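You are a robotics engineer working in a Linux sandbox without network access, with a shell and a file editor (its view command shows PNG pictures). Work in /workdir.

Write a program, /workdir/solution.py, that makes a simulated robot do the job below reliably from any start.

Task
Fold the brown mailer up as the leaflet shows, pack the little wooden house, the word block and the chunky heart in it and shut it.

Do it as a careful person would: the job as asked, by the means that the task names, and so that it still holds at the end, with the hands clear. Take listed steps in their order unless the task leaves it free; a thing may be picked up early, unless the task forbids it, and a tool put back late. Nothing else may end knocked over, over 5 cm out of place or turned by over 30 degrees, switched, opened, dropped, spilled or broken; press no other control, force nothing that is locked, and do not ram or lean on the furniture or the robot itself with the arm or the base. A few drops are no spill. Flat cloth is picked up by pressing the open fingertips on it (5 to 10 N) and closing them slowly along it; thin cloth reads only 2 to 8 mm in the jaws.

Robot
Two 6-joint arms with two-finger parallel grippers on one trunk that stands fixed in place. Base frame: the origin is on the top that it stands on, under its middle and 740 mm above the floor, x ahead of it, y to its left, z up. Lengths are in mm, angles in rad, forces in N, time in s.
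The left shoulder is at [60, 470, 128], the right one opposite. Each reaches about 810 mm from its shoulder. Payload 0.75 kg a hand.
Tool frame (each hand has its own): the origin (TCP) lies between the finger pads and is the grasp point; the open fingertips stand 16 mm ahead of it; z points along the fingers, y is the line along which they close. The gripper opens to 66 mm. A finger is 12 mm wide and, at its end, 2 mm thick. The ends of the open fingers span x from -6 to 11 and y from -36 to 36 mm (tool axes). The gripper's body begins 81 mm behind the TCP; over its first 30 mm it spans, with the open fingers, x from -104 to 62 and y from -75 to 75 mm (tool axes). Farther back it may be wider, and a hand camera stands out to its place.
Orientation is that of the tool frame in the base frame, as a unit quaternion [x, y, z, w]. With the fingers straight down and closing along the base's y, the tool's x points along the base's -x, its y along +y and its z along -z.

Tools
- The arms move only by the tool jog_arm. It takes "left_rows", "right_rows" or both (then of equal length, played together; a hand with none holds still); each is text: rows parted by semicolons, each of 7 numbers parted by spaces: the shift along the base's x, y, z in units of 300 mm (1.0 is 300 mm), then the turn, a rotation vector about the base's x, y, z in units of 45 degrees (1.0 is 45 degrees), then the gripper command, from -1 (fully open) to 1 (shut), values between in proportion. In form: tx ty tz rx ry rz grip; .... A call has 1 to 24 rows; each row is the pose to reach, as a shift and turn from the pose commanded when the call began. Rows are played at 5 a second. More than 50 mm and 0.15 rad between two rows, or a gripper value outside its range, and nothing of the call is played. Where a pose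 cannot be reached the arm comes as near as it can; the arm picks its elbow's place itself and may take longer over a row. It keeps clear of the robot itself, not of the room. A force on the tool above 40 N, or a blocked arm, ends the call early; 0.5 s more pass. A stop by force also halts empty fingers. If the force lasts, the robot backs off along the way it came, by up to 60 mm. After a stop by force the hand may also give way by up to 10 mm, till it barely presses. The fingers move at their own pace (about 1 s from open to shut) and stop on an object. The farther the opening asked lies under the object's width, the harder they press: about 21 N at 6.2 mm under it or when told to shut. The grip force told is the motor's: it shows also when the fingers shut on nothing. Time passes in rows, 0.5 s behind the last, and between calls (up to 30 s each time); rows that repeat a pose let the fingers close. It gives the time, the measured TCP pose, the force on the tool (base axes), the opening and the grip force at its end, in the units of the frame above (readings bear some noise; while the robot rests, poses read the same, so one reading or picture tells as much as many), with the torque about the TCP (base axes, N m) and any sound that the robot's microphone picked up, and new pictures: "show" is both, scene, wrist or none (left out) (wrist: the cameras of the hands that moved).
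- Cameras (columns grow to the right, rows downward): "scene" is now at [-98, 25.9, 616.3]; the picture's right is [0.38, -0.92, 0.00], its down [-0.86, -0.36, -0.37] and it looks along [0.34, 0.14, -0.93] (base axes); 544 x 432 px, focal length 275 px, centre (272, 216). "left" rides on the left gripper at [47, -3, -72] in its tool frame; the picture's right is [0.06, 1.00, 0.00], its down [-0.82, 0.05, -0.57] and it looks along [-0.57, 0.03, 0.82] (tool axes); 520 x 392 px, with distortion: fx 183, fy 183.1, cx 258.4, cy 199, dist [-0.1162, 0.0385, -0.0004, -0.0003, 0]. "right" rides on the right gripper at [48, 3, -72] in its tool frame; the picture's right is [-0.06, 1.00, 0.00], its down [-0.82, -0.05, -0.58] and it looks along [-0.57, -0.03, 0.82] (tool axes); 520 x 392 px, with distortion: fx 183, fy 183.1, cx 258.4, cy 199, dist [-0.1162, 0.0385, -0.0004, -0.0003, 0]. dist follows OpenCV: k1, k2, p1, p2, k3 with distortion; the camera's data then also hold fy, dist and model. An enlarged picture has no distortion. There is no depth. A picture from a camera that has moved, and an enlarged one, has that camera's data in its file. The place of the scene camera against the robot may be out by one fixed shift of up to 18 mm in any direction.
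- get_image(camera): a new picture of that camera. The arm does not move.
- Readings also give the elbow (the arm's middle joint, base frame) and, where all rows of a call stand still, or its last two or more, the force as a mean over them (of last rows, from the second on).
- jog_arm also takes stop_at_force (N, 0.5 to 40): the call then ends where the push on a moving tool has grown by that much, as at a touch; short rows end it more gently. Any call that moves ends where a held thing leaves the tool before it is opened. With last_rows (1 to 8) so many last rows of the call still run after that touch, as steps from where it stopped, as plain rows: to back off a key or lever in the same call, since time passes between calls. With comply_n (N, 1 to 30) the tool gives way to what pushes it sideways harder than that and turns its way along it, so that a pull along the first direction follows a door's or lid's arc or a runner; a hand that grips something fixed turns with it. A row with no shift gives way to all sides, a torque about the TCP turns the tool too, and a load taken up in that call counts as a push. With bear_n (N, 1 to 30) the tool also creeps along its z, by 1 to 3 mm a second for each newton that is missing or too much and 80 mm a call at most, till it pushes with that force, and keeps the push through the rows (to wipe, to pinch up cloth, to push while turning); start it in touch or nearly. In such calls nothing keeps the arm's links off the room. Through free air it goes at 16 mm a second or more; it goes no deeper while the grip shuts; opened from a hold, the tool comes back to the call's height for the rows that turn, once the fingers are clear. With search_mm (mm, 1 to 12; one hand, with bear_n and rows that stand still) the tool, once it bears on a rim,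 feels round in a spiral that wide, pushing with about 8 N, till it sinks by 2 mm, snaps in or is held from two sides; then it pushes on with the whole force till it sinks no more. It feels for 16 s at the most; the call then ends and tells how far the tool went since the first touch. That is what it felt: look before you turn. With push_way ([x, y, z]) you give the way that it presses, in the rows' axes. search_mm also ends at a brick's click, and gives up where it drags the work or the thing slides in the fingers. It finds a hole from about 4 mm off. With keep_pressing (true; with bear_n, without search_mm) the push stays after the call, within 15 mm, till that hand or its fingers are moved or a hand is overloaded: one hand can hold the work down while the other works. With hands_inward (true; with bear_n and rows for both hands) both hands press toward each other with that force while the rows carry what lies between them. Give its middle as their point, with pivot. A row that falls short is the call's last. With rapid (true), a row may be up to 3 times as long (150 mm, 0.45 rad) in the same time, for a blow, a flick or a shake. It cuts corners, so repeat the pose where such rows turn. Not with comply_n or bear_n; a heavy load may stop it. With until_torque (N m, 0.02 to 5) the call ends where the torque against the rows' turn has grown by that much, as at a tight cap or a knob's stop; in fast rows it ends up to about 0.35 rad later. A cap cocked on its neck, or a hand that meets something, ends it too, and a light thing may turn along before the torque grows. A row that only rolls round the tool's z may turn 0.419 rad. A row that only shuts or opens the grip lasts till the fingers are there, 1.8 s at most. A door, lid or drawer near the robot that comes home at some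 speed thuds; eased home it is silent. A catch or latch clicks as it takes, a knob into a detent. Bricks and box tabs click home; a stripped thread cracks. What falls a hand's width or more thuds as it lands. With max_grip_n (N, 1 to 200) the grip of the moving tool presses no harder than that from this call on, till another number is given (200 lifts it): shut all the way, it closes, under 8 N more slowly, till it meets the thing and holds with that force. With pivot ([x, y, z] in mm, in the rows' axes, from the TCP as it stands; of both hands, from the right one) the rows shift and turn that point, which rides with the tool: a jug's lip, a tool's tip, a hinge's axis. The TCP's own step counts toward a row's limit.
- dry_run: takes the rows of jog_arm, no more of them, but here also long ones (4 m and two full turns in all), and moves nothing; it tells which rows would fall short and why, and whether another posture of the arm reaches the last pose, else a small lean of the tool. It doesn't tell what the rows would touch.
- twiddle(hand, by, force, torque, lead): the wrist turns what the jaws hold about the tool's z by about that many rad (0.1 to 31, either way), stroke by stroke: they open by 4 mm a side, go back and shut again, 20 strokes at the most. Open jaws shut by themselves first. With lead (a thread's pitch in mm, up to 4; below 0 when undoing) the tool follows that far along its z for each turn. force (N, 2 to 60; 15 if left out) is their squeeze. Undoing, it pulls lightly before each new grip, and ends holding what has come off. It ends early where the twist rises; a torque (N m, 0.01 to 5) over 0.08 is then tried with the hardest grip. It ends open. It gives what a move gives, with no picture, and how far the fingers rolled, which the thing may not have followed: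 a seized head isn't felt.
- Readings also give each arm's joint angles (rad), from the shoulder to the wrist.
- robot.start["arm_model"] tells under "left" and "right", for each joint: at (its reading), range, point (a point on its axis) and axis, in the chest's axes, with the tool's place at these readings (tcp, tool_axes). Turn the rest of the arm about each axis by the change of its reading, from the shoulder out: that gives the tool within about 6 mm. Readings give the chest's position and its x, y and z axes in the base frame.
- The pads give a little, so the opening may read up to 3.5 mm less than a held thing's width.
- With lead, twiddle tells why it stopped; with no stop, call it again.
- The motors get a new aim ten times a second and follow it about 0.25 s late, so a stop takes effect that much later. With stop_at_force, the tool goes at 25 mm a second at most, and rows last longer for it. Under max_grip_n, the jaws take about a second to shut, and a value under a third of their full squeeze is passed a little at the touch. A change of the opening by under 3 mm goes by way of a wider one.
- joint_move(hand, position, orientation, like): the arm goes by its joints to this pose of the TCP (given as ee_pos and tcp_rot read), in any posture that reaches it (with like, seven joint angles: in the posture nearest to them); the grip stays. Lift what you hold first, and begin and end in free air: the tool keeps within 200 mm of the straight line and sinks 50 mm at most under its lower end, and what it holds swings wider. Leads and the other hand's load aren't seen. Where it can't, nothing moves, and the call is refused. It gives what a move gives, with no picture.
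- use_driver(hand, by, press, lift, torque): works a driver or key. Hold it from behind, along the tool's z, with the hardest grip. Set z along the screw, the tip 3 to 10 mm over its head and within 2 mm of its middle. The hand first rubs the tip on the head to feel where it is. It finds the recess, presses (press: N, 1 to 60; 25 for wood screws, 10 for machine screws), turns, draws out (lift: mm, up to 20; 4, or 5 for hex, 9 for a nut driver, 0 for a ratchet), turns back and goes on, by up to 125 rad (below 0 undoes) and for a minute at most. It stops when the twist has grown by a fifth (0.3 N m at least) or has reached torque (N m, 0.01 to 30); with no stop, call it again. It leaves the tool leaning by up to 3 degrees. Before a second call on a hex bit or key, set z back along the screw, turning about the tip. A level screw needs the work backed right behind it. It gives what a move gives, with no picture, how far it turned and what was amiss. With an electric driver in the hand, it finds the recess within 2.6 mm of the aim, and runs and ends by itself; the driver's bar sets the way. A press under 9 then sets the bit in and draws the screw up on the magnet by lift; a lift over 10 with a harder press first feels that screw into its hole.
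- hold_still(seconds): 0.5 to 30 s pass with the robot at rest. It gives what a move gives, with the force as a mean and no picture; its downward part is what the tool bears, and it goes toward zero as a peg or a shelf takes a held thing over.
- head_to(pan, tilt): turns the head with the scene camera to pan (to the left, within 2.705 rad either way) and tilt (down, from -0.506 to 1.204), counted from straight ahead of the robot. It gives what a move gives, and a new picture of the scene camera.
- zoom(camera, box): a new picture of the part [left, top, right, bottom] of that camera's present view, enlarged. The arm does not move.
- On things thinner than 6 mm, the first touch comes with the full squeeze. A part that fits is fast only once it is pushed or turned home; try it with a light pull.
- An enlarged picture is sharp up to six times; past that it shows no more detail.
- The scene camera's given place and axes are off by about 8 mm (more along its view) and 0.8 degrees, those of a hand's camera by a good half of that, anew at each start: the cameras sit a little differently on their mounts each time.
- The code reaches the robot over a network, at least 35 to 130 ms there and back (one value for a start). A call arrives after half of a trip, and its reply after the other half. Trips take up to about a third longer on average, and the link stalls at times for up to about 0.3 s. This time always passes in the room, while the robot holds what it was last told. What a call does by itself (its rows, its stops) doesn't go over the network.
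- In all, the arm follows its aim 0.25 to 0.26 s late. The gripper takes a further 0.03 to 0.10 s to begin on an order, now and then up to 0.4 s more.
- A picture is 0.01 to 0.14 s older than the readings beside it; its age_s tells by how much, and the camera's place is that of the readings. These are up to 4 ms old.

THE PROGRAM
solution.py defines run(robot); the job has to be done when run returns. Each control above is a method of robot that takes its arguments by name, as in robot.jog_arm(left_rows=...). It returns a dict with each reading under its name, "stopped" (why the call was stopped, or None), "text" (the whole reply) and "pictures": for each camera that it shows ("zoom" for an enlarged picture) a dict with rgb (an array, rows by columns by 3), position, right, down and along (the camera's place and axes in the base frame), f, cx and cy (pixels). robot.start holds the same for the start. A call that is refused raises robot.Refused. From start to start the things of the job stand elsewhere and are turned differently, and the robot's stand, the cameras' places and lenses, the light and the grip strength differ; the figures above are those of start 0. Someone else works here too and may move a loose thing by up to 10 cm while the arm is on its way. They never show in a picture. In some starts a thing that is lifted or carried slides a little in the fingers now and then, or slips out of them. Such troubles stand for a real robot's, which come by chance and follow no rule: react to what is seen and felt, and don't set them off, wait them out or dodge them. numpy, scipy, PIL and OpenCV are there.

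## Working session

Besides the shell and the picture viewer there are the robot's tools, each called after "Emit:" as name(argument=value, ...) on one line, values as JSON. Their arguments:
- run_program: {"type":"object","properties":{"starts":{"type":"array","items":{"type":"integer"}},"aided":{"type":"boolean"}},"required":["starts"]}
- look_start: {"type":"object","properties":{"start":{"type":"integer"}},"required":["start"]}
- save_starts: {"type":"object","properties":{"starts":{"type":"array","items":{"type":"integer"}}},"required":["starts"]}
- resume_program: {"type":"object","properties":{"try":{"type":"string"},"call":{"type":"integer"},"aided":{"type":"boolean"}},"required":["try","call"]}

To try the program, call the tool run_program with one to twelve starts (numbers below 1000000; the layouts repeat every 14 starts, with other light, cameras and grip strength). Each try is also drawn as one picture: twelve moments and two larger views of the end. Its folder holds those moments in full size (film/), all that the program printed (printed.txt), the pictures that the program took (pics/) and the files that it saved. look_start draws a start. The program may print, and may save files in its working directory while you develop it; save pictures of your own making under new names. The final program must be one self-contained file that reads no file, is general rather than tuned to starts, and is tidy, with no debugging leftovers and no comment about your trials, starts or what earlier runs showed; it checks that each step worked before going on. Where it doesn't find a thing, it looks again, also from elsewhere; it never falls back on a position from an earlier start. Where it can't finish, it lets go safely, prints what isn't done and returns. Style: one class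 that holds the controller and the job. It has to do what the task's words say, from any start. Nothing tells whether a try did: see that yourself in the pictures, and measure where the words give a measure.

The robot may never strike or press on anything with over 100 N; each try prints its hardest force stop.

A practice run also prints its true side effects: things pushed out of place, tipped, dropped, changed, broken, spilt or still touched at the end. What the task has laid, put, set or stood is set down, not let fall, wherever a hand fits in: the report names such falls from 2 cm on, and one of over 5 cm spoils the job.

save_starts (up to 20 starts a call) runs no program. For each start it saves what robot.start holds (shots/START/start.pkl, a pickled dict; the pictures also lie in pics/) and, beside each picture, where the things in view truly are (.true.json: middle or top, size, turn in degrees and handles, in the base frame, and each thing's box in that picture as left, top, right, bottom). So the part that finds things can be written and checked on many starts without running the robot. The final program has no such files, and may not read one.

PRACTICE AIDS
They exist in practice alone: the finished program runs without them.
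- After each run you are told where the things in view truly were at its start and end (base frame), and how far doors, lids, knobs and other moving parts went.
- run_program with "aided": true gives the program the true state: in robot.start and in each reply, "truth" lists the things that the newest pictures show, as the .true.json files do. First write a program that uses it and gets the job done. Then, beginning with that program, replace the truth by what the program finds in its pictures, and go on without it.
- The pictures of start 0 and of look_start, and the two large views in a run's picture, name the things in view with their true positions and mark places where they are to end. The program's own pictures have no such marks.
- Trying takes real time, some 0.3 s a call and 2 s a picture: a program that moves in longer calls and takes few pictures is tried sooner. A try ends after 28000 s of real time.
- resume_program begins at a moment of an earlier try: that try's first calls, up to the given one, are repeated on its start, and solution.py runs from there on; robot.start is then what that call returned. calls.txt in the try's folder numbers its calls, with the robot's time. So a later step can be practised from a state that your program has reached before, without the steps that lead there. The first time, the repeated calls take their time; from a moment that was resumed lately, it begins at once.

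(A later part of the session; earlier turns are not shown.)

```bash
cd /workdir && sed -n 1,300p src/p3.py
```

```text
    # Moves that the folds are made of

    def side_of(self, hand):
        """The side of the mailer that faces this hand's arm."""
        return HANDS[hand] if self.place[1, 0] > 0 else -HANDS[hand]

    def hands_from_tray(self):
        """The hand on the tray's side, and the other one."""
        return sorted(HANDS, key=lambda hand: -HANDS[hand] * self.tray_middle[1])

    @staticmethod
    def other(hand):
        return next(h for h in HANDS if h != hand)

    def gaps(self, hand, poses, points, angles=None, beside=None):
        """For each pose, the least gap between points of the hand and all that it might strike.

        The other hand is where it was sent, or on the path given as beside.
        """
        body = np.concatenate([apply(pose, points) for pose in poses])
        other = np.concatenate([apply(pose, HAND_BODY) for pose in beside or [self.goal(self.other(hand))]])
        gaps = [body[:, 2], self.leaflet_gap(body), np.maximum(outside(self.tray, body), body[:, 2] - TRAY_TOP),
                cdist(body, other).min(1) - HAND_GRAIN]
        for name, frame in self.frames(angles).items():
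            local = apply(np.linalg.inv(frame), body)
            beside = outside(PANELS[name]['figure'], local)
            gaps.append(np.hypot(np.maximum(beside, 0), local[:, 2] - CARD / 2))
        return np.min(gaps, 0).reshape(len(poses), -1).min(1) - HAND_GRAIN

    def clearance(self, hand, poses, angles=None, beside=None):
        """The least gap along a path. A list of angles tells the mailer's shape at each pose."""
        if isinstance(angles, list):
            return min(self.clearance(hand, [pose], shape, beside) for pose, shape in zip(poses, angles))
        return self.gaps(hand, poses, HAND_BODY, angles, beside).min()

    def easiest(self, hand, *paths, angles=None, beside=None, either_finger=True):
        """The first of the paths that is easy and clear enough, with either finger in the lead."""
        options = [[pose @ turn(UP, half) for pose in path] for path in paths for half in (0, np.pi)[:1 + either_finger]]
        costs = []
        for option in options:
            costs.append(max(self.posture(hand, option)[0], 1 - self.clearance(hand, option, angles, beside) / 25))
            if len(costs) % 2 == 0 and min(costs) < 0.6:
                break
        best = int(np.argmin(costs))
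        if costs[best] > 1.8:
            raise Failed(f'the {hand} hand cannot reach its work')
        return options[best]

    def route(self, hand, near):
        """Between joint angles at the work and the parking place: those at which to turn from straight to swinging."""
        side, start = self.side_of(hand), self.forward(hand, near)[0]
        fingers = [(0, way * self.opening[hand] / 2, z) for way in SIDES for z in (-10, -30, -50)]
        shifts = [UP * max(10, 130 - start[2, 3]), UP * 20 - start[:3, 2] * 110, *(self.way(side * x, y, z) for x, y, z in (
            (40, -40, 100), (110, 0, 90), (130, -50, 60), (130, 60, 70), (190, 0, 60), (60, -70, 130), (0, 0, 190)))]
        choices = []
        for shift in shifts:
            straight = [shifted(start, shift * t) for t in np.linspace(0, 1, 9)]
            q = near
            for pose in straight:
                q = self.inverse(hand, pose, q)
            poses = straight + [self.forward(hand, joints)[0] for joints in np.linspace(q, self.relay(hand, q), 16)]
            leeway = [max(0, 30 - 0.5 * np.linalg.norm(pose[:3, 3] - start[:3, 3])) for pose in poses]
            gap = (self.gaps(hand, poses, np.vstack([HAND_BODY, fingers])) + leeway).min()
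            choices.append((max(self.strain(hand, straight, near) ** 2, 1 - gap / 40), q))
            if choices[-1][0] < 0.5:
                break
        return min(choices, key=lambda choice: choice[0])[1]

    def arrive(self, hand, path, opening):
        """Brings a hand from free air to the start of a path."""
        self.opening[hand] = opening
        self.busy.append(hand)
        try:
            self.swing_to(hand, self.route(hand, self.posture(hand, path)[1]))
            self.move(hand, path[0])
            self.settle(hand)
        finally:
            self.trail[hand] = []
        self.trail[hand].append((path[0], opening))

    def leave(self, hand):
        """Takes a hand from its work and parks it."""
        q = self.route(hand, self.wanted[hand] + self.offset[hand])
        self.trail[hand] = []
        self.move(hand, self.forward(hand, q)[0], free=False)
        self.park(hand)

    def retrace(self, hand):
        """Takes a hand back the way that it came, and parks it."""
        trail, self.trail[hand] = self.trail[hand], []
        if trail:
            reached = np.argmin([distance(pose, self.goal(hand)) for pose, _ in trail])
            poses, openings = zip(*trail[max(reached - 1, 0)::-1])
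            self.move(hand, list(poses), step=12, free=False, openings=openings)
        self.leave(hand)

    def press(self, hand, force, gap, sideways=0):
        """Lowers a hand across a small gap and has it bear on what is beneath."""
        self.move(hand, shifted(self.goal(hand), -UP * (gap + 2)), step=3, free=False, push=-UP * 2)
        self.bear({hand: sideways - UP * force})

    def bear(self, pushes):
        """Makes hands that are in touch push with these forces."""
        aims = {}
        for hand, push in pushes.items():
            q = self.joints(hand)
            self.slack[hand] = np.clip(self.forward(hand, q)[1][:3].T @ push / JOINT_STIFFNESS / 0.004, -1, 1)
            aims[hand] = np.linspace(self.command(hand), self.command(hand, self.allow_for(hand, q, 0, push)), 4)[1:]
        self.follow(aims)

    def dwell(self, seconds=8):
        """Gives a crease the time to take its set."""
        self.reply = self.robot.hold_still(seconds=seconds)

    def lean(self, side, yaw, pitch):
        """A way for the fingers to point: from one side of the mailer, or round from its back by yaw, and down."""
        yaw, pitch = np.radians([yaw, pitch])
        return self.way(-side * math.cos(yaw) * math.cos(pitch), -math.sin(yaw) * math.cos(pitch), -math.sin(pitch))

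    def hold_down(self, hand, x, y, yaws=(5,), pitches=(58, 66, 75), force=13, **clear_of):
        """Presses the card on the table with the shut fingertips."""
        ways = [self.lean(self.side_of(hand), yaw, pitch) for yaw in yaws for pitch in pitches]
        paths = [[tool(self.at(x, y, z), way, closing) for z in (CARD + 8, 0)] for way in ways for closing in (UP, np.cross(UP, way))]
        self.arrive(hand, self.easiest(hand, *paths, **clear_of), 0)
        self.press(hand, force, 8)

    @staticmethod
    def lower_finger(points, pointing, openings):
        """The poses that lead the lower finger's end through these points."""
        upward = unit(UP - pointing * pointing[2])
        return [tool(point + upward * opening / 2, pointing, upward)
                for point, opening in zip(points, np.broadcast_to(openings, len(points)))]

    def overbend(self, hand, name, angle):
        """Pushes on until the finger has truly got to where it was sent, and keeps the wall there."""
        inward, target = self.frames({name: angle})[name][:3, 2], self.goal(hand)
        for _ in range(6):
            short = between(self.pose(hand), target)[:3] @ inward
            if short < 1 or np.linalg.norm(self.force(hand)) > 28:
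                break
            self.move(hand, shifted(self.goal(hand), inward * min(short, 7)), step=2, free=False)
        self.dwell()

    def overbend_angle(self, name, usual):
        """How far a wall is to be pushed: farther, if the usual angle has left it short of upright."""
        return usual + (3 if 70 < self.highest[name] < 85 else 0)

    def front_ways(self, hand):
        """Ways for the fingers to point at the front wall from outside."""
        return [self.lean(self.side_of(hand), yaw, pitch) for yaw in (-90, -65, -45) for pitch in (50, 58, 66)]

    def scoop_front(self, hand, push=11, opening=36):
        """Creases the flat front wall: a fingertip on the table bears on its cut edge and lifts it by friction."""
        helper, inward = self.other(hand), self.way(0, 1, 0)
        along = max(self.side_of(hand) * vec(22, 45, -22, -45), key=lambda x: min(3, outside(self.void, self.at(x, -117, 0))))
        arc = [(0, 64, -7), (0, 64, 2), *((a, 57.2, 0) for a in range(0, 41, 8))]
        points = [self.on_panel(FRONT_WALL, angle, reach, along, off) for angle, reach, off in arc]
        path = self.easiest(hand, *(self.lower_finger(points, way, opening) for way in self.front_ways(hand)))
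        self.hold_down(helper, along / 2, -12, yaws=(5, 20), beside=path)
        crease = self.on_panel(FRONT_WALL, 0, 0, along) + path[0][:3, 3] - points[0]
        self.arrive(hand, path, opening)
        self.move(hand, path[1], step=3, free=False, push=-UP * 3)
        self.move(hand, shifted(path[2], UP * (self.pose(hand)[2, 3] - path[2][2, 3])), step=3, free=False, push=inward * 2 - UP * 4)
        self.bear({hand: inward * push - UP * 2, helper: -inward * push / 2 - UP * 13})
        path = [shifted(pose, self.goal(hand)[:3, 3] - path[2][:3, 3]) for pose in path]
        self.move(hand, path[3:], step=3, free=False, push=lambda pose: push * unit(crease - pose[:3, 3]))
        self.dwell(2)
        self.move(hand, shifted(self.goal(hand), UP * 10 - inward * 30), step=8, free=False)
        self.leave(hand)
        self.leave(helper)
        self.angles[FRONT_WALL] = 15

    def bend_front(self, hand):
        """Gets a finger under the creased front wall, pushes it right over and lets it come back."""
        side, helper, angle = self.side_of(hand), self.other(hand), self.overbend_angle(FRONT_WALL, 147)
        now = self.angles[FRONT_WALL] if self.angles[FRONT_WALL] > 60 else 10
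        places = [(now, 66, 7), (now, 50, 5), *((a, 46, 0) for a in np.linspace(max(now, 40), angle, 8)),
                  *((a, 44, 0) for a in (130, 110, 90, 78)), (78, 50, 20)]
        points = [np.maximum(self.on_panel(FRONT_WALL, a, reach, side * 25, off), (-np.inf, -np.inf, 2.5)) for a, reach, off in places]
        openings = [36] * 4 + [20] * 11
        path = self.easiest(hand, *(self.lower_finger(points, way, openings) for way in self.front_ways(hand)))
        self.hold_down(helper, 0, 26, yaws=(5, 20), beside=path)
        self.arrive(hand, path, openings[0])
        self.move(hand, path[1:10], step=7, free=False, openings=openings[1:10])
        self.overbend(hand, FRONT_WALL, angle)
        self.move(hand, path[10:], step=12, free=False)
        self.leave(hand)
        self.leave(helper)
        self.angles[FRONT_WALL] = 88

    def pinch_poses(self, side, x, lean, angle=93):
        """The hand above the front wall, with the wall between its fingers, and with the wall set to an angle."""
        lean, now = math.radians(lean), self.angles[FRONT_WALL]
        pointing = vec(-side * math.sin(lean), math.cos(lean), 0)
        return [self.frames({FRONT_WALL: a})[FRONT_WALL] @ tool(vec(x, -52.5 - reach, CARD / 2), pointing, UP)
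                for a, reach in ((now, 70), (now, 28), (angle, 28))]

    def take_hold(self, hand, path):
        self.arrive(hand, path, 40)
        self.move(hand, path[1], step=12)
        self.pinch[hand] = (36, 45)
        self.grip(hand, 0)

    def carrying(self, pose, places):
        """The poses of a hand that holds the mailer as it goes through these places."""
        return [place @ np.linalg.inv(self.place) @ pose for place in places]

    def let_go(self, hand):
        """Opens a pinch as wide, and draws the hand back as far, as was noted when it closed."""
        opening, length = self.pinch.pop(hand)
        self.grip(hand, opening)
        self.trail[hand] = [(self.goal(hand) @ rigid((0, 0, -length)), opening)]
        self.retrace(hand)

    def good_place(self, yaw=None):
        """Where the mailer in its present shape is best worked on, or best turned through a given yaw."""
        rim = np.einsum('nij,nj->ni', np.array(list(self.frames(place=np.eye(4)).values()))[EDGE_PANEL, :3], np.insert(EDGE_POINT, 3, 1, 1))
        support = [(0, 70, 0), *np.insert(PANELS['floor']['outline'], 2, 0, 1) * (1 if yaw is None else 0.5)]
        bases = [model['point'][0, :2] for model in self.model.values()]
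        ideal = vec(215, -20 * np.sign(self.tray_middle[1]), -90)

        def place(x):
            return rigid((x[0], x[1], 0), UP * (math.radians(x[2]) if yaw is None else yaw))

        def costs(x):
            points = apply(place(x), rim)
            room = vec(outside(self.void, apply(place(x), support)).min() - 5,
                       outside(self.tray, points[rim[:, 2] < 30]).min() - (33 if yaw is None else 18),
                       self.leaflet_gap(points).min() - 10, cdist(points[:, :2], bases).min() - 115,
                       np.linalg.norm(apply(place(x), (0, -52, 0))) - 140,
                       np.linalg.norm(points[rim[:, 2] > 8, :2], axis=1).min(initial=200) - MAST_RADIUS - 25)
            return np.r_[(x - ideal) / (20, 30, 10), np.minimum(room, 0) / 3]

        return place(least_squares(costs, ideal).x)

    def move_mailer(self, hand):
        """Draws the mailer by its front wall to a good place. In a wide turn the lid swings away from the tray."""
        places, now, way = [self.good_place()], heading(self.place), np.sign(self.tray_middle[1])
        change = way * ((way * (heading(places[0]) - now) + 1) % (2 * np.pi) - 1)
        courses = [places]
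        if abs(change) > 1:
            places = [self.good_place(now + change * t) for t in np.arange(12) / 12] + places
            courses = [places, places[:8]] if abs(change) > 2.4 else [places]
        grasps = [self.pinch_poses(self.side_of(hand), 0, lean) for lean in (0, 20)]
        path = self.easiest(hand, *(grasp + self.carrying(grasp[2], course) for course in courses for grasp in grasps))
        self.take_hold(hand, path)
        try:
            self.move(hand, [shifted(pose, UP * 2) for pose in path[2:]] + path[-1:], step=10)
        finally:
            place = self.goal(hand) @ np.linalg.inv(path[2]) @ self.place
            self.place = rigid((*place[:2, 3], 0), UP * heading(place))
        self.let_go(hand)

    def tilted(self, side, angle, fulcrum):
        """The mailer's place with one side raised."""
        return self.place @ turn(vec(0, -side, 0), math.radians(angle), vec(-side * fulcrum, 0, 0))

    def raise_back(self, hand):
        """Gets a finger under the back wall and swings it up. While it lies flat, the other hand tilts the mailer for that."""
        side, helper, now = self.side_of(hand), self.other(hand), self.angles[BACK_WALL]
        pointing, flat = self.lean(side, 0, 28), now < 25
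        entry = [(0, 165, -14), (0, 74, -10)] if flat else [(now, 165, 10), (now, 74, 6)]
        path = []
        for angle, along, off in entry + [(a, 74, 0) for a in np.linspace(15 if flat else now, 110, 8)]:
            inward = self.frames({BACK_WALL: angle})[BACK_WALL][:3, 2]
            inward = unit(inward - pointing * (pointing @ inward))
            path.append(tool(self.on_panel(BACK_WALL, angle, 48, side * along, off) + inward * JAW / 2, pointing, inward))
        path = self.easiest(hand, path)
        if flat:
            grasps = [self.pinch_poses(-side, side * 20, lean) for lean in (25, 10)]
            grasp = self.easiest(helper, *(g + self.carrying(g[2], [self.tilted(side, 13, 130)]) for g in grasps))
            self.take_hold(helper, grasp)
            self.move(helper, grasp[2:], step=6)
        self.arrive(hand, path, JAW)
        self.move(hand, path[1], step=10)
        if flat:
            self.move(helper, grasp[2], step=6)
            self.let_go(helper)
        self.hold_down(helper, 0, -12, yaws=(-90, -65), pitches=(60, 68), force=17, angles={BACK_WALL: 98}, beside=path)
        self.move(hand, path[2:], step=8, free=False)
        self.dwell()
        self.move(hand, path[:4:-1] + [shifted(path[5], self.way(side * 100, 0, 30))], step=10, free=False)
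        self.leave(hand)
        self.angles[BACK_WALL] = 54
        self.leave(helper)

    def bend_back(self, hand):
        """Pushes the back wall right over, while the other hand holds a side flap, clear of the lid."""
        side, helper, now = self.side_of(hand), self.other(hand), self.angles[BACK_WALL]
        angle = self.overbend_angle(BACK_WALL, 142)
        paths = []
        for yaw in (50, 42, 30):
            arc = [tool(self.on_panel(BACK_WALL, a, 45, -side * 52), self.lean(side, yaw, np.interp(a, (70, 130), (27, 55))), UP)
                   for a in np.linspace(max(now, 55), angle, 9)]
            paths.append([shifted(arc[0], self.way(*shift)) for shift in ((side * 170, 90, 5), (0, 90, 5))] + arc)
        path = self.easiest(hand, *paths, angles={BACK_WALL: 135})
        self.hold_down(helper, -side * 134, -22, yaws=(0, -15), pitches=(46, 52, 58), force=20, angles={BACK_WALL: 120})
        self.arrive(hand, path, 0)
        self.move(hand, path[1])
```

```bash
cd /workdir && sed -n 300,480p src/p3.py; cat src/p4.py
```

```text
        self.move(hand, path[1])
        self.move(hand, path[2:], step=7, free=False)
        self.overbend(hand, BACK_WALL, angle)
        self.move(hand, path[:2:-1], step=12, free=False)
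        self.move(hand, path[1::-1], free=False)
        self.leave(hand)
        self.leave(helper)
        self.angles[BACK_WALL] = 88

    def ear_point(self, name, angle, reach, height, off):
        """A point by an ear's outer face, with its wall all but upright."""
        wall = PANELS[name]['parent']
        point = PANELS[name]['crease'] + vec(name[1] * reach, wall[1] * (52.5 + height), -CARD / 2 - off)
        return apply(self.frames({wall: 88, name: angle})[name], point)

    def hold_back(self, hand, angle, force=4):
        """Pinches the lid from the side, across its wing, and sets the back wall upright with it."""
        name, side = ('wall', BACK), self.side_of(hand)
        frame = self.frames()['lid']
        upright = self.frames({name: angle})['lid'] @ np.linalg.inv(frame)
        grasps = []
        for reach, x, pitch in ((20, 68, 15), (30, 72, 28)):
            pointing = frame[:3, :3] @ vec(-side * math.cos(math.radians(pitch)), -math.sin(math.radians(pitch)), 0)
            pose = tool(self.on_panel('lid', self.angles['lid'], reach, side * x, -CARD / 2), pointing, frame[:3, 2])
            grasps.append([shifted(pose, -pointing * 70), pose, upright @ pose])
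        grasp = self.easiest(hand, *grasps)
        self.arrive(hand, grasp, 50)
        self.move(hand, grasp[1])
        self.pinch[hand] = (60, 75)
        self.move(hand, shifted(grasp[1], frame[:3, 2] * 2), step=3, openings=[0])
        self.grip(hand, 0)
        self.move(hand, grasp[2], step=4, free=False, push=-UP * force)
        self.angles[name] = angle

    def fold_back_ear(self, hand, angle=143):
        """Sweeps an ear inward with the shut fingertips, low down, so that its wall stays as it is."""
        side, helper = self.side_of(hand), self.other(hand)
        name = ('ear', side, BACK)
        now = self.angles[name]
        self.hold_back(helper, 89)
        arc = [(now, 22), *((a, 3) for a in np.linspace(now, angle, 10))]
        courses = [[self.lean(side, np.interp(a, (20, 70, 125), (15, -15, -80)), np.interp(a, (20, 70, 140), (55, 60, pitch)))
                    for a, _ in arc] for pitch in (60, 57, 54)]
        points = [self.ear_point(name, a, 40, 18, off) for a, off in arc]
        path = self.easiest(hand, *([tool(p, way, np.cross(UP, way) if level else UP) for p, way in zip(points, ways)]
                                    for ways in courses for level in (0, 1)), angles={name: 90})
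        path = [shifted(path[0], self.way(side * 50, 0, 0))] + path
        self.arrive(hand, path, 0)
        self.move(hand, path[1])
        self.move(hand, path[2:], step=6, free=False)
        self.dwell()
        self.move(hand, path[:6:-1] + [shifted(path[7], self.way(side * 35, -10, 10))], step=10, free=False)
        self.leave(hand)
        self.let_go(helper)
        self.angles[name] = 85

    def hold_front(self, hand, x, angle, beside=None):
        """Pinches the front wall, sets it upright and presses it on the table."""
        grasp = self.easiest(hand, *(self.pinch_poses(self.side_of(hand), x, lean, angle) for lean in (30, 20, 40, 10)), beside=beside)
        self.take_hold(hand, grasp)
        self.move(hand, grasp[2], free=False)
        self.press(hand, 8, 0)
        self.angles[FRONT_WALL] = angle

    def fold_front_ear(self, hand, angle=143):
        """Sweeps an ear inward with the shut fingertips while the other hand holds its wall."""
        side, helper = self.side_of(hand), self.other(hand)
        name = ('ear', side, FRONT)
        now = self.angles[name]
        self.hold_front(helper, -side * 30, 88)
        arc = [(now, 20), *((a, 5) for a in np.linspace(now, angle, 10))]
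        points = [self.ear_point(name, a, 38, 30, off) for a, off in arc]
        ways = [self.lean(side, 0, pitch) for pitch in (85, 75)]
        path = self.easiest(hand, *([tool(p, way, self.way(*closing)) for p in points] for way in ways for closing in ((1, 0, 0), (0, 1, 0))),
                            angles={name: 90})
        self.arrive(hand, path, 0)
        self.move(hand, path[1:], step=6, free=False)
        self.dwell()
        self.move(hand, path[:5:-1] + [shifted(path[6], self.way(side * 30, 0, 10))], step=10, free=False)
        self.leave(hand)
        self.let_go(helper)
        self.angles[name] = 85

    def flap_point(self, side, outer, roll, reach, along, off=0):
        """A point on the face of the inner wall that began underneath, with the side flap rolled up so far."""
        name = ('inner', side)
        frame = self.frames({('outer', side): outer, ('top', side): roll / 2, name: roll / 2})[name]
        return apply(frame, PANELS[name]['crease'] + vec(side * reach, along, -CARD / 2 - off))

    def raise_side(self, hand):
        """One hand tilts the mailer, the other gets a finger under a side flap and curls it up."""
        side, helper = self.side_of(hand), self.other(hand)
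        stages = ((22, 12), (35, 22), (50, 35), (65, 47), (80, 62), (90, 76), (90, 90))
        paths = []
        for yaw in (0, 20, 35, 50):
            under = self.at(side * 190, 10, 16)
            points = [under + self.way(side * 40, 0, 0), under, *(self.flap_point(side, *stage, 34, -10) for stage in stages)]
            ways = [self.lean(side, yaw * share, pitch) for share, pitch in zip(np.linspace(1, 0, 9), np.linspace(38, 55, 9))]
            paths.append([self.lower_finger([point], way, 45)[0] for point, way in zip(points, ways)])
        path = self.easiest(hand, *paths)
        tilted = self.tilted(side, 7.5, 92 if self.angles['outer', -side] > 45 else 130)
        grasps = [self.pinch_poses(-side, -side * 30, lean, 91) for lean in (30, 20, 10)]
        grasp = self.easiest(helper, *(g + self.carrying(g[2], [tilted]) for g in grasps))
        self.take_hold(helper, grasp)
        self.move(helper, grasp[2:], step=6)
        self.arrive(hand, path, 45)
        self.move(hand, path[1], step=10)
        self.move(helper, grasp[2], step=6)
        self.press(helper, 10, 0)
        self.move(hand, path[2:], step=8, free=False)
        self.dwell()
        self.move(hand, path[:3:-1] + [shifted(path[4], self.way(side * 25, 0, 0))], step=10, free=False)
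        self.angles.update(flap(side, 54, 50))
        self.leave(hand)
        self.let_go(helper)

    def lock_side(self, hand):
        """One finger rolls the inner wall over and down, the other holds the outer wall up, and they pinch the two."""
        side, helper = self.side_of(hand), self.other(hand)
        outer, roll = self.angles['outer', side], self.angles['top', side] + self.angles['inner', side]
        pairs = []
        for angle, bend, off in ((outer, roll, 15), (outer, roll, 0), ((outer + 90) / 2, (roll + 70) / 2, 0)):
            upper = self.flap_point(side, angle, bend, 38, 0, off)
            pairs.append((upper + self.way(side * 39, 0, -36), upper))
        for bend, reach in ((70, 38), (90, 38), (110, 40), (125, 43), (140, 46), (156, 47), (180, 43)):
            upper = self.flap_point(side, 90, bend, reach, 0)
            pairs.append((self.at(side * 93, 0, min(42, upper[2])), upper))
        openings = [np.linalg.norm(upper - lower) for lower, upper in pairs]
        poses = [tool((lower + upper) / 2, np.cross(upper - lower, self.way(0, side, 0)), upper - lower) for lower, upper in pairs]
        paths = [[shifted(pose, self.way(0, along, 0), pose[:3, 1] * lean * np.sign(pose[:3, 0] @ self.way(0, 1, 0)))
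                  for pose, lean in zip(poses, np.radians(np.interp(range(10), (3, 7), leans)))]
                 for along, leans in ((-10, (38, 10)), (-10, (50, 10)), (-10, (25, 10)), (4, (50, 35)), (4, (0, 35)))]
        path = self.easiest(hand, *paths, angles={**flap(side, 90, 180), BACK_WALL: 90})
        if self.angles[BACK_WALL] < min(86, self.angles[FRONT_WALL]):
            self.hold_back(helper, 91)
        else:
            self.hold_front(helper, -side * 45, 90, beside=path)
        self.arrive(hand, path, openings[0])
        self.move(hand, path[1:4], step=4, free=False, openings=openings[1:4])
        self.work(hand, path[4:9], openings[4:9])
        self.pinch[hand] = (26, 60)
        for rise in (0, 3, 5):
            self.work(hand, [shifted(path[9], UP * rise)], [17])
            self.squeeze(hand, 5)
            if self.width(hand) < 10.5:
                break
        self.bear({hand: np.zeros(3)})
        self.squeeze(hand, 9.5)
        self.squeeze(hand, 14)
        self.grip(hand, 26)
        self.angles.update(flap(side, 90, 180))
        self.let_go(helper)
        self.let_go(hand)

    def squeeze(self, hand, opening, start=None):
        """Moves the fingers slowly."""
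        with contextlib.suppress(Failed):
            self.follow({hand: [self.command(hand, opening=width) for width in np.linspace(start or self.opening[hand], opening, 20)]})

    def seat_side(self, hand, force=20):
        """Presses the top of a side wall with the back of a finger, to drive its tabs home."""
        side = self.side_of(hand)
        paths = [[tool(self.at(side * 77, -8, 68), self.lean(side, yaw, pitch), UP)] for yaw, pitch in ((-30, 48), (0, 48), (20, 48), (-45, 48))]
        path = self.easiest(hand, *paths)
        self.arrive(hand, path, 0)
        self.press(hand, 8, 9)
        self.dwell(1)
        self.bear({hand: -UP * force})
        self.dwell(4)
        self.release_side(hand)

    def work(self, hand, path, openings):
        """Moves the hand and its fingers slowly, with a pause at each pose."""
        for pose, opening in zip(path, openings):
            self.move(hand, pose, step=4, free=False, openings=[opening])

    # The lid

    def crease_tuck(self, hand, angle=111):
        """Pinches a corner of the tuck flap and turns it over, with the lid held upright by it."""
        side, helper = self.side_of(hand), self.other(hand)
        lid, now = self.angles['lid'], self.angles['tuck']
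        paths = []
        for slant, lean in ((50, 0), (62, 0), (50, -15), (62, -15), (40, -20)):
            pointing = -vec(side * math.sin(math.radians(slant)), math.cos(math.radians(slant)), 0)
            grasp = tool(vec(side * 47, 235, CARD / 2), pointing, UP)
            poses = [self.frames({'lid': a, 'tuck': b})['tuck'] @ grasp for a, b in np.linspace((lid, now), (lean, angle), 9)]
            paths.append([poses[0] @ rigid((0, 0, -50))] + poses)
        self.hold_side(helper)
        path = self.easiest(hand, *paths)
        self.take_hold(hand, path)
        self.move(hand, path[2:], step=6, free=False)
        self.dwell()
        self.move(hand, path[-2:5:-1], step=6, free=False)
        self.angles['tuck'] = 62
        self.let_go(hand)
        self.release_side(helper)

    def fold_wing(self, hand, angle=155):
        """One finger sweeps a wing round, the other backs the lid."""
        side, helper = self.side_of(hand), self.other(hand)
        name, frame = ('wing', side), self.frames()['lid']
        now, inward = self.angles[name], frame[:3, 2]
        arc = [(now, 34, 24), *((a, np.interp(a, (20, 70), (34, 37)), 1) for a in np.linspace(now, angle, 12))]
        tips = [self.on_panel(name, a, reach, 163, off) for a, reach, off in arc]
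        openings = [max(0, (tip - frame[:3, 3]) @ inward + np.interp(a, (100, 130), (5, 0))) for tip, (a, _, _) in zip(tips, arc)]
        ways = [frame[:3, :3] @ vec(-side * math.cos(pitch), -math.sin(pitch), 0) for pitch in np.radians((15, 28, 40))]
        path = self.easiest(hand, *([tool(tip - inward * opening / 2, way, inward) for tip, opening in zip(tips, openings)]
                                    for way in ways), angles={name: 90})
        self.hold_side(helper)
        self.arrive(hand, path, openings[0])
        self.work(hand, path[1:], openings[1:])
        self.dwell()
        back = [i for i, (a, _, _) in enumerate(arc) if a > 75][-2::-1]
        self.work(hand, [path[i] for i in back], [openings[i] for i in back])
        self.move(hand, shifted(self.goal(hand), self.way(side * 25, 0, 0)), free=False)
        self.angles[name] = 92
        self.leave(hand)
        self.release_side(helper)

    @staticmethod
    def touching(point, inward, way, closing):
        """The pose in which the nearest corner of the shut fingertips meets a face at this point."""
        pose = tool(point, way, closing)
        return shifted(pose, -inward * (np.abs(inward @ pose[:3, :2]) @ (5, 2)))

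    def hold_side(self, hand, along=15, force=24):
        """Presses on the top of a side wall, clear of the lid."""
        side = self.side_of(hand)
        paths = [[tool(self.at(side * 86, along, 68), self.lean(side, yaw, 40), UP)] for yaw in (20, 0, -20, -35)]
        self.arrive(hand, self.easiest(hand, *paths), 0)
        self.press(hand, force, 8, self.way(-side * force / 8, 0, 0))

    def release_side(self, hand):
        self.bear({hand: np.zeros(3)})
        self.move(hand, shifted(self.goal(hand), self.way(self.side_of(hand) * 15, 0, 20)), free=False)
        self.leave(hand)

    def press_lid(self, hand):
        """A fingertip presses the lid home, with its flaps already inside."""
        side, now = self.side_of(hand), self.angles['lid']
        stages = [(now, 22), *((a, 0) for a in np.linspace(now, 181 - self.angles[BACK_WALL], 3))]
        frames = [self.frames({'lid': lid})['lid'] @ rigid((-side * 30, 192, -off)) for lid, off in stages]
        paths = [[self.touching(frame[:3, 3], frame[:3, 2], way, np.cross(frame[:3, 2], way) if across else frame[:3, 2]) for frame in frames]
                 for way in (self.lean(side, 0, 62), self.lean(side, 10, 70), self.lean(side, -10, 50)) for across in (True, False)]
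        path = self.easiest(hand, *paths, angles=[{'lid': lid} for lid, _ in stages])
        self.arrive(hand, path, 0)
        self.move(hand, path[1:], step=4, free=False)
        self.bear({hand: -UP * 8})
        self.dwell()
        self.move(hand, shifted(self.goal(hand), UP * 30), free=False)
        self.angles.update({'lid': 180 - self.angles[BACK_WALL], 'tuck': 90})
        self.leave(hand)

    def tuck_in(self, hand):
        """One finger brings the lid down, while the other turns the tuck flap in behind the front wall."""
        side, helper, slant = self.side_of(hand), self.other(hand), self.angles[BACK_WALL] - 90
        lid, tuck = self.angles['lid'] + slant, self.angles['tuck']
        stages = [*((a, tuck, 32, 44) for a in np.linspace(lid, max(lid, 34), 4)), (38, 85, 34, 45), (42, 100, 35, 45),
                  (47, 113, 35, 45), (54, 114, 35, 45), (61, 112, 35, 45), (68, 108, 30, 45), (74, 102, 21, 45), (80, 92, 11, 45)]
        shapes = [{'lid': lid - slant, 'tuck': tuck} for lid, tuck, _, _ in stages]
        pairs = [(apply(frames['tuck'], (-side * 35, 210.8 + ahead, 0)), apply(frames['lid'], (-side * 35, 210.8 - behind, 0)))
                 for frames, (_, _, ahead, behind) in zip(map(self.frames, shapes), stages)]
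        openings = [min(JAW, np.linalg.norm(front - rear)) for front, rear in pairs]
        paths = []
        for leans in ((40, 20), (50, 35), (30, 5), (55, 50)):
            path = []
            for (front, rear), lean in zip(pairs, np.radians(np.linspace(*leans, len(pairs)))):
                way = unit(np.cross(self.way(1, 0, 0), front - rear)) * math.cos(lean) - self.way(side, 0, 0) * math.sin(lean)
                path.append(tool((front + rear) / 2 - way * 5 * math.tan(lean), way, front - rear))
            paths.append([path[0] @ rigid((0, 0, -40))] + path)
        self.hold_side(helper, 10)
        path = self.easiest(hand, *paths, angles=shapes[:1] + shapes)
        self.arrive(hand, path, JAW)
        for pose, opening in zip(path[1:], openings):
            self.move(hand, pose, step=4, openings=[opening])
            self.settle(hand, 2)
        self.move(hand, shifted(self.goal(hand), UP * 30), free=False, openings=[JAW])
        self.angles.update({'lid': 80, 'tuck': 97})
        self.leave(hand)
        self.release_side(helper)
```

```bash
cd /workdir && cat src/p5.py src/p6.py src/dev.py src/x.py lg.sh
```

```text
    # Packing

    def find_thing(self, name):
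        """Searches the tray, the mailer and the whole table for a thing, and then looks again with the hands' cameras."""
        for middle, reach in ((self.tray_middle, 150), (self.at(0, 0, 19), 150), (vec(150, 0, 18), 450)):
            pose = self.locate(self.corrected(self.scene_shot(middle, reach + 20)), name, middle, reach)
            if pose is not None:
                return pose
        for hand in self.hands_from_tray():
            for x in (120, 280):
                middle = vec(x, HANDS[hand] * 230, 18)
                self.busy.append(hand)
                self.swing_to(hand, self.posture(hand, [tool(middle + UP * 170, -UP, vec(1, 0, 0) * HANDS[hand])])[1])
                pose = self.locate(self.corrected(self.hand_shot(hand)), name, middle, 220)
                self.park(hand)
                if pose is not None:
                    return pose
        raise Failed(f'the {name} was not found')

    def contents(self):
        """The outlines of the things in the mailer, in its frame."""
        middle = self.at(0, 0, CARD + THING_HEIGHT)
        camera = self.corrected(self.scene_shot(middle, 110))
        poses = {name: self.locate(camera, name, middle, 75) for name in THINGS}
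        return {name: apply(np.linalg.inv(self.place) @ pose, np.insert(THINGS[name]['outline'], 2, 0, 1))[:, :2]
                for name, pose in poses.items() if pose is not None and self.ground(pose[:3, 3]) == CARD}

    @staticmethod
    def free_slot(name, others):
        """A place near a thing's own in which it has room, with the fingers beside it."""
        outline = THINGS[name]['outline']
        x, y = outline.max(0)
        fingers = [(s * (x + 5), along) for s in SIDES for along in (-8, 0, 8)]
        points = np.vstack([fingers, *(outline * scale for scale in (0.3, 0.7)), *np.linspace(outline, np.roll(outline, 1, 0), 8)])
        slots = np.array(list(itertools.product(np.arange(x - 67, 67.1 - x), np.arange(y - 37, 44.1 - y))))
        weights = np.where(np.arange(len(points)) < len(fingers), 0.35, 1)
        rooms = [(outside(convex(other), points + slots[:, None]) * weights).min(1) for other in others]
        room = np.min([np.full(len(slots), 3), *rooms], 0)
        best = np.argmin(np.linalg.norm(slots - THINGS[name]['slot'], axis=1) - 4 * room)
        if room[best] < -2:
            raise Failed(f'there is no room for the {name}')
        return slots[best]

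    def packing_path(self, hand, name, pose, slot):
        """The hand's poses above a thing, on it, and all the way to its slot. Also the thing's pose in the hand."""
        size, side = THINGS[name]['outline'][:, 0].max(), self.side_of(hand)
        pitch = math.radians(np.interp(slot[1], (-13, 13), (12, 25)))
        grip = tool(vec(0, 0, -9), vec(0, math.sin(pitch), -math.cos(pitch)), vec(1, 0, 0))

        def clear_of_walls(x):
            return turn(self.way(0, -np.sign(x), 0), math.radians(np.interp(abs(x) + size, (54, 66, 95, 125, 140), (0, 12, 12, -12, 0))))

        x, y, _ = apply(np.linalg.inv(self.place), pose[:3, 3])
        low, high = (50 if abs(x) > 150 else 85), 85
        points = [vec(*pose[:2, 3], low), self.at(side * max(abs(x), 160), y, low), self.at(side * 150, slot[1], low)]
        inside = [self.place @ rigid((*point, z)) for point, z in (((side * 150, slot[1]), high), (slot, high), (slot, CARD + THING_HEIGHT))]
        for place in inside[1:]:
            place[:3, :3] = clear_of_walls(slot[0])[:3, :3] @ place[:3, :3]
        paths = []
        for half in (0, np.pi):
            grasp = pose @ turn(UP, half) @ grip
            if abs(y) < 70:
                grasp[:3, :3] = clear_of_walls(x)[:3, :3] @ grasp[:3, :3]
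            change = (heading(self.place) - heading(pose) - half) % (2 * np.pi)
            for way in (change, change - 2 * np.pi):
                course = [points[0], *np.linspace(*points[:2], 3)[1:], *np.linspace(*points[1:], 5)[1:]]
                carry = [rigid(point, UP * (heading(pose) + half + way * t)) for point, t in zip(course, np.linspace(0, 1, 7))]
                for above in (pose @ turn(UP, half) @ tool(UP * 65, -UP, vec(1, 0, 0)), grasp @ rigid((0, 0, -80))):
                    paths.append([above, grasp] + [place @ grip for place in carry + inside])
        return paths, np.linalg.inv(grip)

    def pack(self, name, others):
        """Takes a thing from where it lies and sets it down in the mailer."""
        slot, pose = self.free_slot(name, others), self.find_thing(name)
        hand = min(HANDS, key=lambda h: np.linalg.norm(pose[:3, 3] - self.model[h]['point'][0]))
        size = 2 * THINGS[name]['outline'][:, 0].max()
        for _ in range(4):
            paths, held = self.packing_path(hand, name, pose, slot)
            path = self.easiest(hand, *paths, either_finger=False)
            if hand in self.busy and np.abs(self.posture(hand, path)[1] - self.wanted[hand]).max() < 0.8:
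                self.move(hand, path[0])
            else:
                if hand in self.busy:
                    self.leave(hand)
                self.arrive(hand, path, size + 14)
            before, pose = pose, self.locate(self.corrected(self.hand_shot(hand)), name, pose[:3, 3], 110)
            if pose is None:
                raise Failed(f'the {name} is gone from where it lay')
            if np.linalg.norm(pose[:3, 3] - before[:3, 3]) < 8 and abs(between(before, pose)[5]) < 0.3:
                break
        grasp = pose @ np.linalg.inv(before) @ path[1]
        self.move(hand, grasp @ rigid((0, 0, -22)))
        self.settle(hand)
        self.move(hand, grasp, step=6)
        self.pinch[hand] = (size + 10, 65)
        self.grip(hand, 0)
        self.check_grip(hand, name)
        try:
            self.set_down(hand, name, path[2:], held)
        except Failed:
            if self.width(hand) > size - 7:
                passed = np.argmin([np.linalg.norm(between(self.pose(hand), pose)[:3]) for pose in path[2:-1]])
                self.move(hand, path[2 + passed:0:-1], free=False)
            raise
        self.squeeze(hand, size + 6, size - 3)
        del self.pinch[hand]
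        self.trail[hand] = []
        self.move(hand, shifted(self.goal(hand), UP * 65), step=8, free=False)
        self.leave(hand)

    def check_grip(self, hand, name):
        if not -7 < self.width(hand) - 2 * THINGS[name]['outline'][:, 0].max() < 5:
            raise Failed(f'the {name} does not sit between the fingers')

    def set_down(self, hand, name, path, held):
        """Carries a thing to the mailer's side, sees how it sits in the fingers, and lowers it on to the floor."""
        self.move(hand, path[:-2], step=20)
        shot = self.hand_shot(hand)
        self.check_grip(hand, name)
        expected = self.pose(hand) @ held
        seen = self.locate(self.corrected(shot), name, expected[:3, 3], 16, held=True)
        slid = np.zeros(3) if seen is None else self.way(0, 1, 0) * (self.way(0, 1, 0) @ (seen - expected)[:3, 3])
        *_, side, above, down = (shifted(pose, -slid) for pose in path)
        self.move(hand, [side, above])
        self.settle(hand)
        self.check_grip(hand, name)
        self.move(hand, shifted(down, UP * 10), step=8)
        self.move(hand, shifted(down, -UP * 1.5), step=3, free=False, push=-UP * 2)

    def pack_things(self):
        """Packs until every thing is seen to lie well in the mailer, clear of the flaps that are to come in."""
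        while True:
            self.look()
            inside = self.contents()
            left = [name for name in THINGS if name not in inside or not self.lies_well(name, inside)]
            if not left:
                return
            name = min(left, key=lambda name: self.tries[name])
            if self.tries[name] == 6:
                raise Failed(f'the {name} could not be packed')
            self.tries[name] += 1
            self.attempt(self.pack, name, [outline for other, outline in inside.items() if other != name])

    def lies_well(self, name, inside):
        """Whether a thing is off the walls and, while others are still to come, in its own part of the mailer."""
        low, high = inside[name].min(0), inside[name].max(0)
        own = THINGS[name]['slot'][0] + THINGS[name]['outline'][:, 0].max() * vec(-1, 1)
        at_home = low[0] > own[0] - 9 and high[0] < own[1] + 9
        return min(low[0], -high[0]) > -74 and low[1] > -42 and (at_home or len(inside) == len(THINGS) or self.tries[name] > 3)

    # The job

    def withdraw(self):
        """Frees the hands from whatever they were at, the last to come first, and parks them."""
        for hand in self.busy[::-1]:
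            for tried in range(4):
                if hand in self.busy:
                    if tried:
                        self.trail[hand] = [(self.goal(hand) @ rigid((0, 0, -30)), self.opening[hand])]
                    with contextlib.suppress(Failed):
                        (self.let_go if hand in self.pinch else self.retrace)(hand)

    def attempt(self, step, *arguments):
        try:
            step(*arguments)
        except Failed as reason:
            print(f'{step.__name__} broke off: {reason}')
            self.withdraw()

    def leans_out(self, wall, step):
        """Whether a wall has yet to be pushed over. Once it has stood upright, a pinch sets it so again."""
        return self.angles[wall] < 70 or self.highest[wall] < 87 - 3 * self.tries[step]

    def box_steps(self):
        """What is left of the box, in the leaflet's order: the step, the hands for its tries, and how far it may bend creases."""
        angles, (near, far) = self.angles, self.hands_from_tray()
        either = (far, far, near, far, near)
        eared = {end: max(angles['ear', side, end] for side in SIDES) > 30 for end in (FRONT, BACK)}
        closer = sorted(HANDS, key=lambda hand: np.linalg.norm(self.at(0, -200, 0) - self.model[hand]['point'][1]))
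        if angles[FRONT_WALL] < 8:
            yield self.scoop_front, (closer[0], *closer) * 4, {FRONT_WALL: 28}
        if self.leans_out(FRONT_WALL, 'bend_front') and not eared[FRONT]:
            yield self.bend_front, (closer[0], *closer) * 2, {FRONT_WALL: 112}
        if angles[BACK_WALL] < 47:
            yield self.raise_back, either, {BACK_WALL: 112}
        if self.leans_out(BACK_WALL, 'bend_back') and not eared[BACK]:
            yield self.bend_back, either, {BACK_WALL: 112}
        for end, fold in ((BACK, self.fold_back_ear), (FRONT, self.fold_front_ear)):
            for hand in (near, far):
                side = self.side_of(hand)
                if angles['ear', side, end] < 68 and angles['outer', side] < 35:
                    yield fold, (hand,) * 5, {}
        for hand in (near, far):
            side = self.side_of(hand)
            if angles['outer', side] < 35:
                yield self.raise_side, (hand,) * 5, {('outer', side): 90}
            elif not self.locked(side):
                yield self.lock_side, (hand,) * 5, {('outer', side): 90}
            elif not self.tries['seat_side', hand]:
                yield self.seat_side, (hand,), {('outer', side): 90}

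    def lid_steps(self):
        """What is left of shutting the lid."""
        angles, (near, far) = self.angles, self.hands_from_tray()
        either = (far, far, near, far, near)
        shut = angles['lid'] + angles[BACK_WALL] - 90
        if shut < 65:
            if angles['tuck'] < 48:
                yield self.crease_tuck, either, {'lid': 100, 'tuck': 125}
            for hand in (far, near):
                if angles['wing', self.side_of(hand)] < 83:
                    yield self.fold_wing, (hand,) * 4, {('wing', self.side_of(hand)): 115}
            yield self.tuck_in, either, {'lid': 100, 'tuck': 125}
        elif shut < 87 or not self.tries['press_lid']:
            yield self.press_lid, either, {'lid': 100}

    def work_through(self, steps):
        """Does the first step that is left and looks at what came of it, until none is left."""
        moves = 0
        while (task := next(steps(), None)):
            step, hands, changed = task
            key = step.__name__ if len(set(hands)) > 1 else (step.__name__, hands[0])
            before = (self.place, dict(self.angles))
            if self.tries[key] == len(hands):
                raise Failed(f'{step.__name__} did not succeed')
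            if self.angles[FRONT_WALL] > 60 and self.angles['lid'] < 20 and moves < 3 and self.apart(self.place, self.good_place()) > 25:
                self.attempt(self.move_mailer, self.hands_from_tray()[moves != 1])
                moves, changed = moves + 1, {FRONT_WALL: 112}
            else:
                self.attempt(step, hands[self.tries[key]])
                self.tries[key] += 1
                moves = 0
            self.look(changed, before)
            self.highest |= self.angles

    def run(self):
        stages = {'find the mailer': self.calibrate, 'find the tray': lambda: self.survey(self.corrected(('scene', self.view, self.view))),
                  'fold the box': lambda: self.work_through(self.box_steps), 'pack the things': self.pack_things,
                  'shut the lid': lambda: self.work_through(self.lid_steps)}
        for done, stage in enumerate(stages.values()):
            try:
                stage()
            except (Failed, self.robot.Refused) as reason:
                self.withdraw()
                print(f'Stopped, as {reason}. Not done: {", ".join(list(stages)[done:])}.')
                return
        print('The mailer is folded, packed and shut.')

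import pickle, os
np.set_printoptions(precision=1, suppress=True, linewidth=220)
NAMES={'front wall':('wall',-1),'back wall':('wall',1),'lid':'lid','tuck flap':'tuck'}
for _n,_s in (('left',-1),('right',1)):
    NAMES.update({f'{_n} outer wall':('outer',_s),f'{_n} wall top':('top',_s),f'{_n} inner wall':('inner',_s),f'{_n} front ear':('ear',_s,-1),f'{_n} back ear':('ear',_s,1),f'{_n} lid wing':('wing',_s)})
def short(n):
    if isinstance(n,str): return n
    if n[0]=='wall': return 'FW' if n[1]<0 else 'BW'
    return n[0][0]+('+' if n[1]>0 else '-')+('' if len(n)<3 else 'f' if n[2]<0 else 'b')
import time
def L(*a): print(*a,file=open('log.txt','a'))
def fmt(A,lim=2.5): return ' '.join(f'{short(k)}={v:.0f}' for k,v in sorted(A.items(),key=lambda kv:short(kv[0])) if abs(v)>lim)
class Proxy:
    def __init__(s,r): s._r=r; s.n=0; s.start=r.start; s.Refused=r.Refused; s.truth={}; s.fresh=[]; s.take(r.start)
    def take(s,rep):
        if rep.get('truth'):
            new=[t['name'].replace('brown mailer ','') for t in rep['truth']]; s.fresh=s.fresh+new
            s.truth.update(zip(new,rep['truth']))
    def __getattr__(s,k):
        def f(**kw):
            s.n+=1
            try: rep=getattr(s._r,k)(**kw)
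            except s.Refused as e: L('   REFUSED',s.n,k,str(e)[:300]); raise
            open('replies.txt','a').write(f'--- {s.n} {k} {kw}\n'+rep['text']+'\n')
            if rep.get('pictures'): s.take(rep)
            for l in rep['text'].split('\n'):
                if not l.startswith(('stops so far','clock','left_','right_','chest','head pan','left joints allow','right joints allow')) and k in('jog_arm','joint_move','hold_still'): L('   >>',s.n,l[:150])
            return rep
        return f
class Dev(MailerJob):
    gauge=None; only=(); verbose=1; last={}
    def __init__(s,robot):
        s.log=[]; s.robot=Proxy(robot); s.t0=time.time()
        if 'scene' in robot.start.get('pictures',{}) and robot.start['clock']<1: super().__init__(s.robot)
    def save(s,tag=None):
        os.makedirs('ck',exist_ok=True)
        pickle.dump(({k:v for k,v in s.__dict__.items() if k not in('robot','log','t0','verbose')},s.robot.n,s.robot.truth),open(f'ck/{tag or s.robot.n}.pkl','wb'))
    def load(s,path):
        d,s.robot.n,s.robot.truth=pickle.load(open(f'/workdir/runs/{path}.pkl','rb')); s.__dict__.update(d)
    def true_place(s):
        T=s.robot.truth; t=T['brown mailer']; yaw=np.radians(t['yaw']); P=rigid((*t['centre'][:2],0),UP*yaw)
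        W={'front wall':(0,-52.5),'back wall':(0,52.5),'left outer wall':(-90.7,0),'right outer wall':(90.7,0)}
        ks=[k for k in W if k in s.robot.fresh]
        if len(ks)>1:
            a=np.array([W[k] for k in ks]+[(0,0)]); b=np.array([T[k]['pivot'][:2] for k in ks]+[t['centre'][:2]])
            r=least_squares(lambda x:np.r_[(a@rigid(rotvec=UP*x[2])[:2,:2].T+x[:2]-b).ravel(),(x[2]-yaw)*57],[*t['centre'][:2],yaw]).x
            P=rigid((r[0],r[1],0),UP*r[2])
        return P
    def true_angles(s): return {NAMES[k]:t['now'] for k,t in s.robot.truth.items() if k in NAMES and k in s.robot.fresh}
    def calibrate(s):
        super().calibrate()
        if s.robot.truth: s.gauge=s.place@np.linalg.inv(s.true_place()); e=between(s.true_place(),s.place); L('gauge',e[:3],np.degrees(e[5]).round(1))
    def adjust(s,m): r=super().adjust(m); L('adjust',len(m),round(r,2)); return r
    def scene_shot(s,*a):
        s.robot.fresh=[]; s.shot=super().scene_shot(*a); return s.shot
    def peek(s,tag=''):
        if s.gauge is None: return
        s.scene_shot(s.at(0,25,50),195); e=between(s.place,s.gauge@s.true_place()); t=s.robot.truth['brown mailer']
        A={k:v for k,v in s.true_angles().items() if abs(v-s.last.get(k,0))>2.5}
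        L(f"   #{s.robot.n} {tag}: moved {(s.place[:3,:3].T@e[:3])[:2]} {np.degrees(e[5]):.1f}"+(f" tilt{t['tilt']}" if t['tilt'] else ''),fmt(A,-1))
    def dwell(s,*a):
        super().dwell(*a)
        if s.verbose: s.peek('dwell')
    def arrive(s,hand,*a):
        super().arrive(hand,*a)
        if s.verbose>1: s.peek('arrived'); s.show(hand)
    def easiest(s,hand,*paths,**k):
        try: p=super().easiest(hand,*paths,**k)
        except Failed:
            L('   unreachable',hand,[(round(min(9,s.posture(hand,[x@turn(UP,h) for x in p])[0]),1),round(s.clearance(hand,[x@turn(UP,h) for x in p],k.get('angles')))) for p in paths for h in (0,np.pi)]); raise
        a,b=s.posture(hand,p)[0],s.clearance(hand,p,k.get('angles'),k.get('beside'))
        if a>0.8 or b<6: L(f'   tight {hand} {a:.1f}/{b:.0f}')
        return p
    def look(s,changed={},before=None):
        guess=(s.place.copy(),dict(s.angles)); t=time.time(); share=-1
        try: share=super().look(changed,before); return share
        finally:
            line=f"  #{s.robot.n} SEEN {share:.2f} {time.time()-t:.0f}s {s.place[:2,3].round()} {np.degrees(heading(s.place)):.0f} "+fmt({k:v for k,v in s.angles.items() if abs(v-(before or guess)[1][k])>2.5 or k in changed},-1); P=A=None
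            if s.gauge is not None:
                P=s.gauge@s.true_place(); A=s.true_angles(); e=between(P,s.place); s.last={**s.last,**A}
                line+=f" | ERR {e[:2].round()} {np.degrees(e[5]):.0f} "+fmt({k:s.angles[k]-v for k,v in A.items() if short(k)[0] not in 'ti' or k=='tuck' or abs(s.angles[k]-v)>15},3.5)+''.join(f' {short(k)}:{v:.0f}' for k,v in A.items() if short(k)[:2] in('t+','t-') and ('outer',k[1]) in changed)
            L(line); cam=dict(s.corrected(s.shot)); s.log.append((s.robot.n,cam,P,A,guess,before,changed)); s.save()
    def attempt(s,step,*a):
        L(f"{step.__name__} {a[0]} #{s.robot.n} t={s.reply['clock']:.0f} real={time.time()-s.t0:.0f}")
        def wrapped(*a):
            try: step(*a)
            except Failed as e: L('   FAILED',s.robot.n,str(e)[:100]); s.peek('failed'); s.show(*s.busy); raise
        wrapped.__name__=step.__name__
        super().attempt(wrapped,*a)
    def locate(s,cam,name,middle,reach,**k):
        p=super().locate(cam,name,middle,reach,**k); t=s.robot.truth.get(name)
        if p is not None or reach!=75: L('   locate',name[-5:],reach,None if p is None else (p[:3,3] if reach!=75 else apply(np.linalg.inv(s.place),p[:3,3])).round(),'' if p is None else round(np.degrees(heading(p))),'' if p is None or t is None or s.gauge is None else f"err {(p[:3,3]-UP*8-apply(s.gauge,t['centre'])).round()} tilt{t.get('tilt')}")
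        return p
    def show(s,*hands):
        for h in hands:
            I=np.linalg.inv(s.place); e=between(s.goal(h),s.pose(h))
            L(f'    {h[0]} tip',apply(I,s.pose(h)[:3,3]),'err',I[:3,:3]@e[:3],'F',I[:3,:3]@s.force(h),'w',s.width(h),'q',np.degrees(s.joints(h)).round().astype(int))
def run(robot):
    j=Dev(robot)
    try: experiment(j)
    except Failed as e: print('FAILED',e); L('FAILED',e); j.peek('failed'); j.show(*HANDS)
    finally:
        L(f"end #{j.robot.n} t={j.reply['clock']:.0f} real={time.time()-j.t0:.0f}")
        if j.log: pickle.dump(j.log,open('log.pkl','wb'))
BW,FW=('wall',1),('wall',-1)

def experiment(j):
    j.run()
#!/bin/bash
# lg.sh RUN from-pattern [n]
cut -c1-190 runs/$1/log.txt | sed 's/(the readings.*//' | grep -v FAILED | awk -v p="$2" '$0~p{f=1} f' | head -${3:-40}
```

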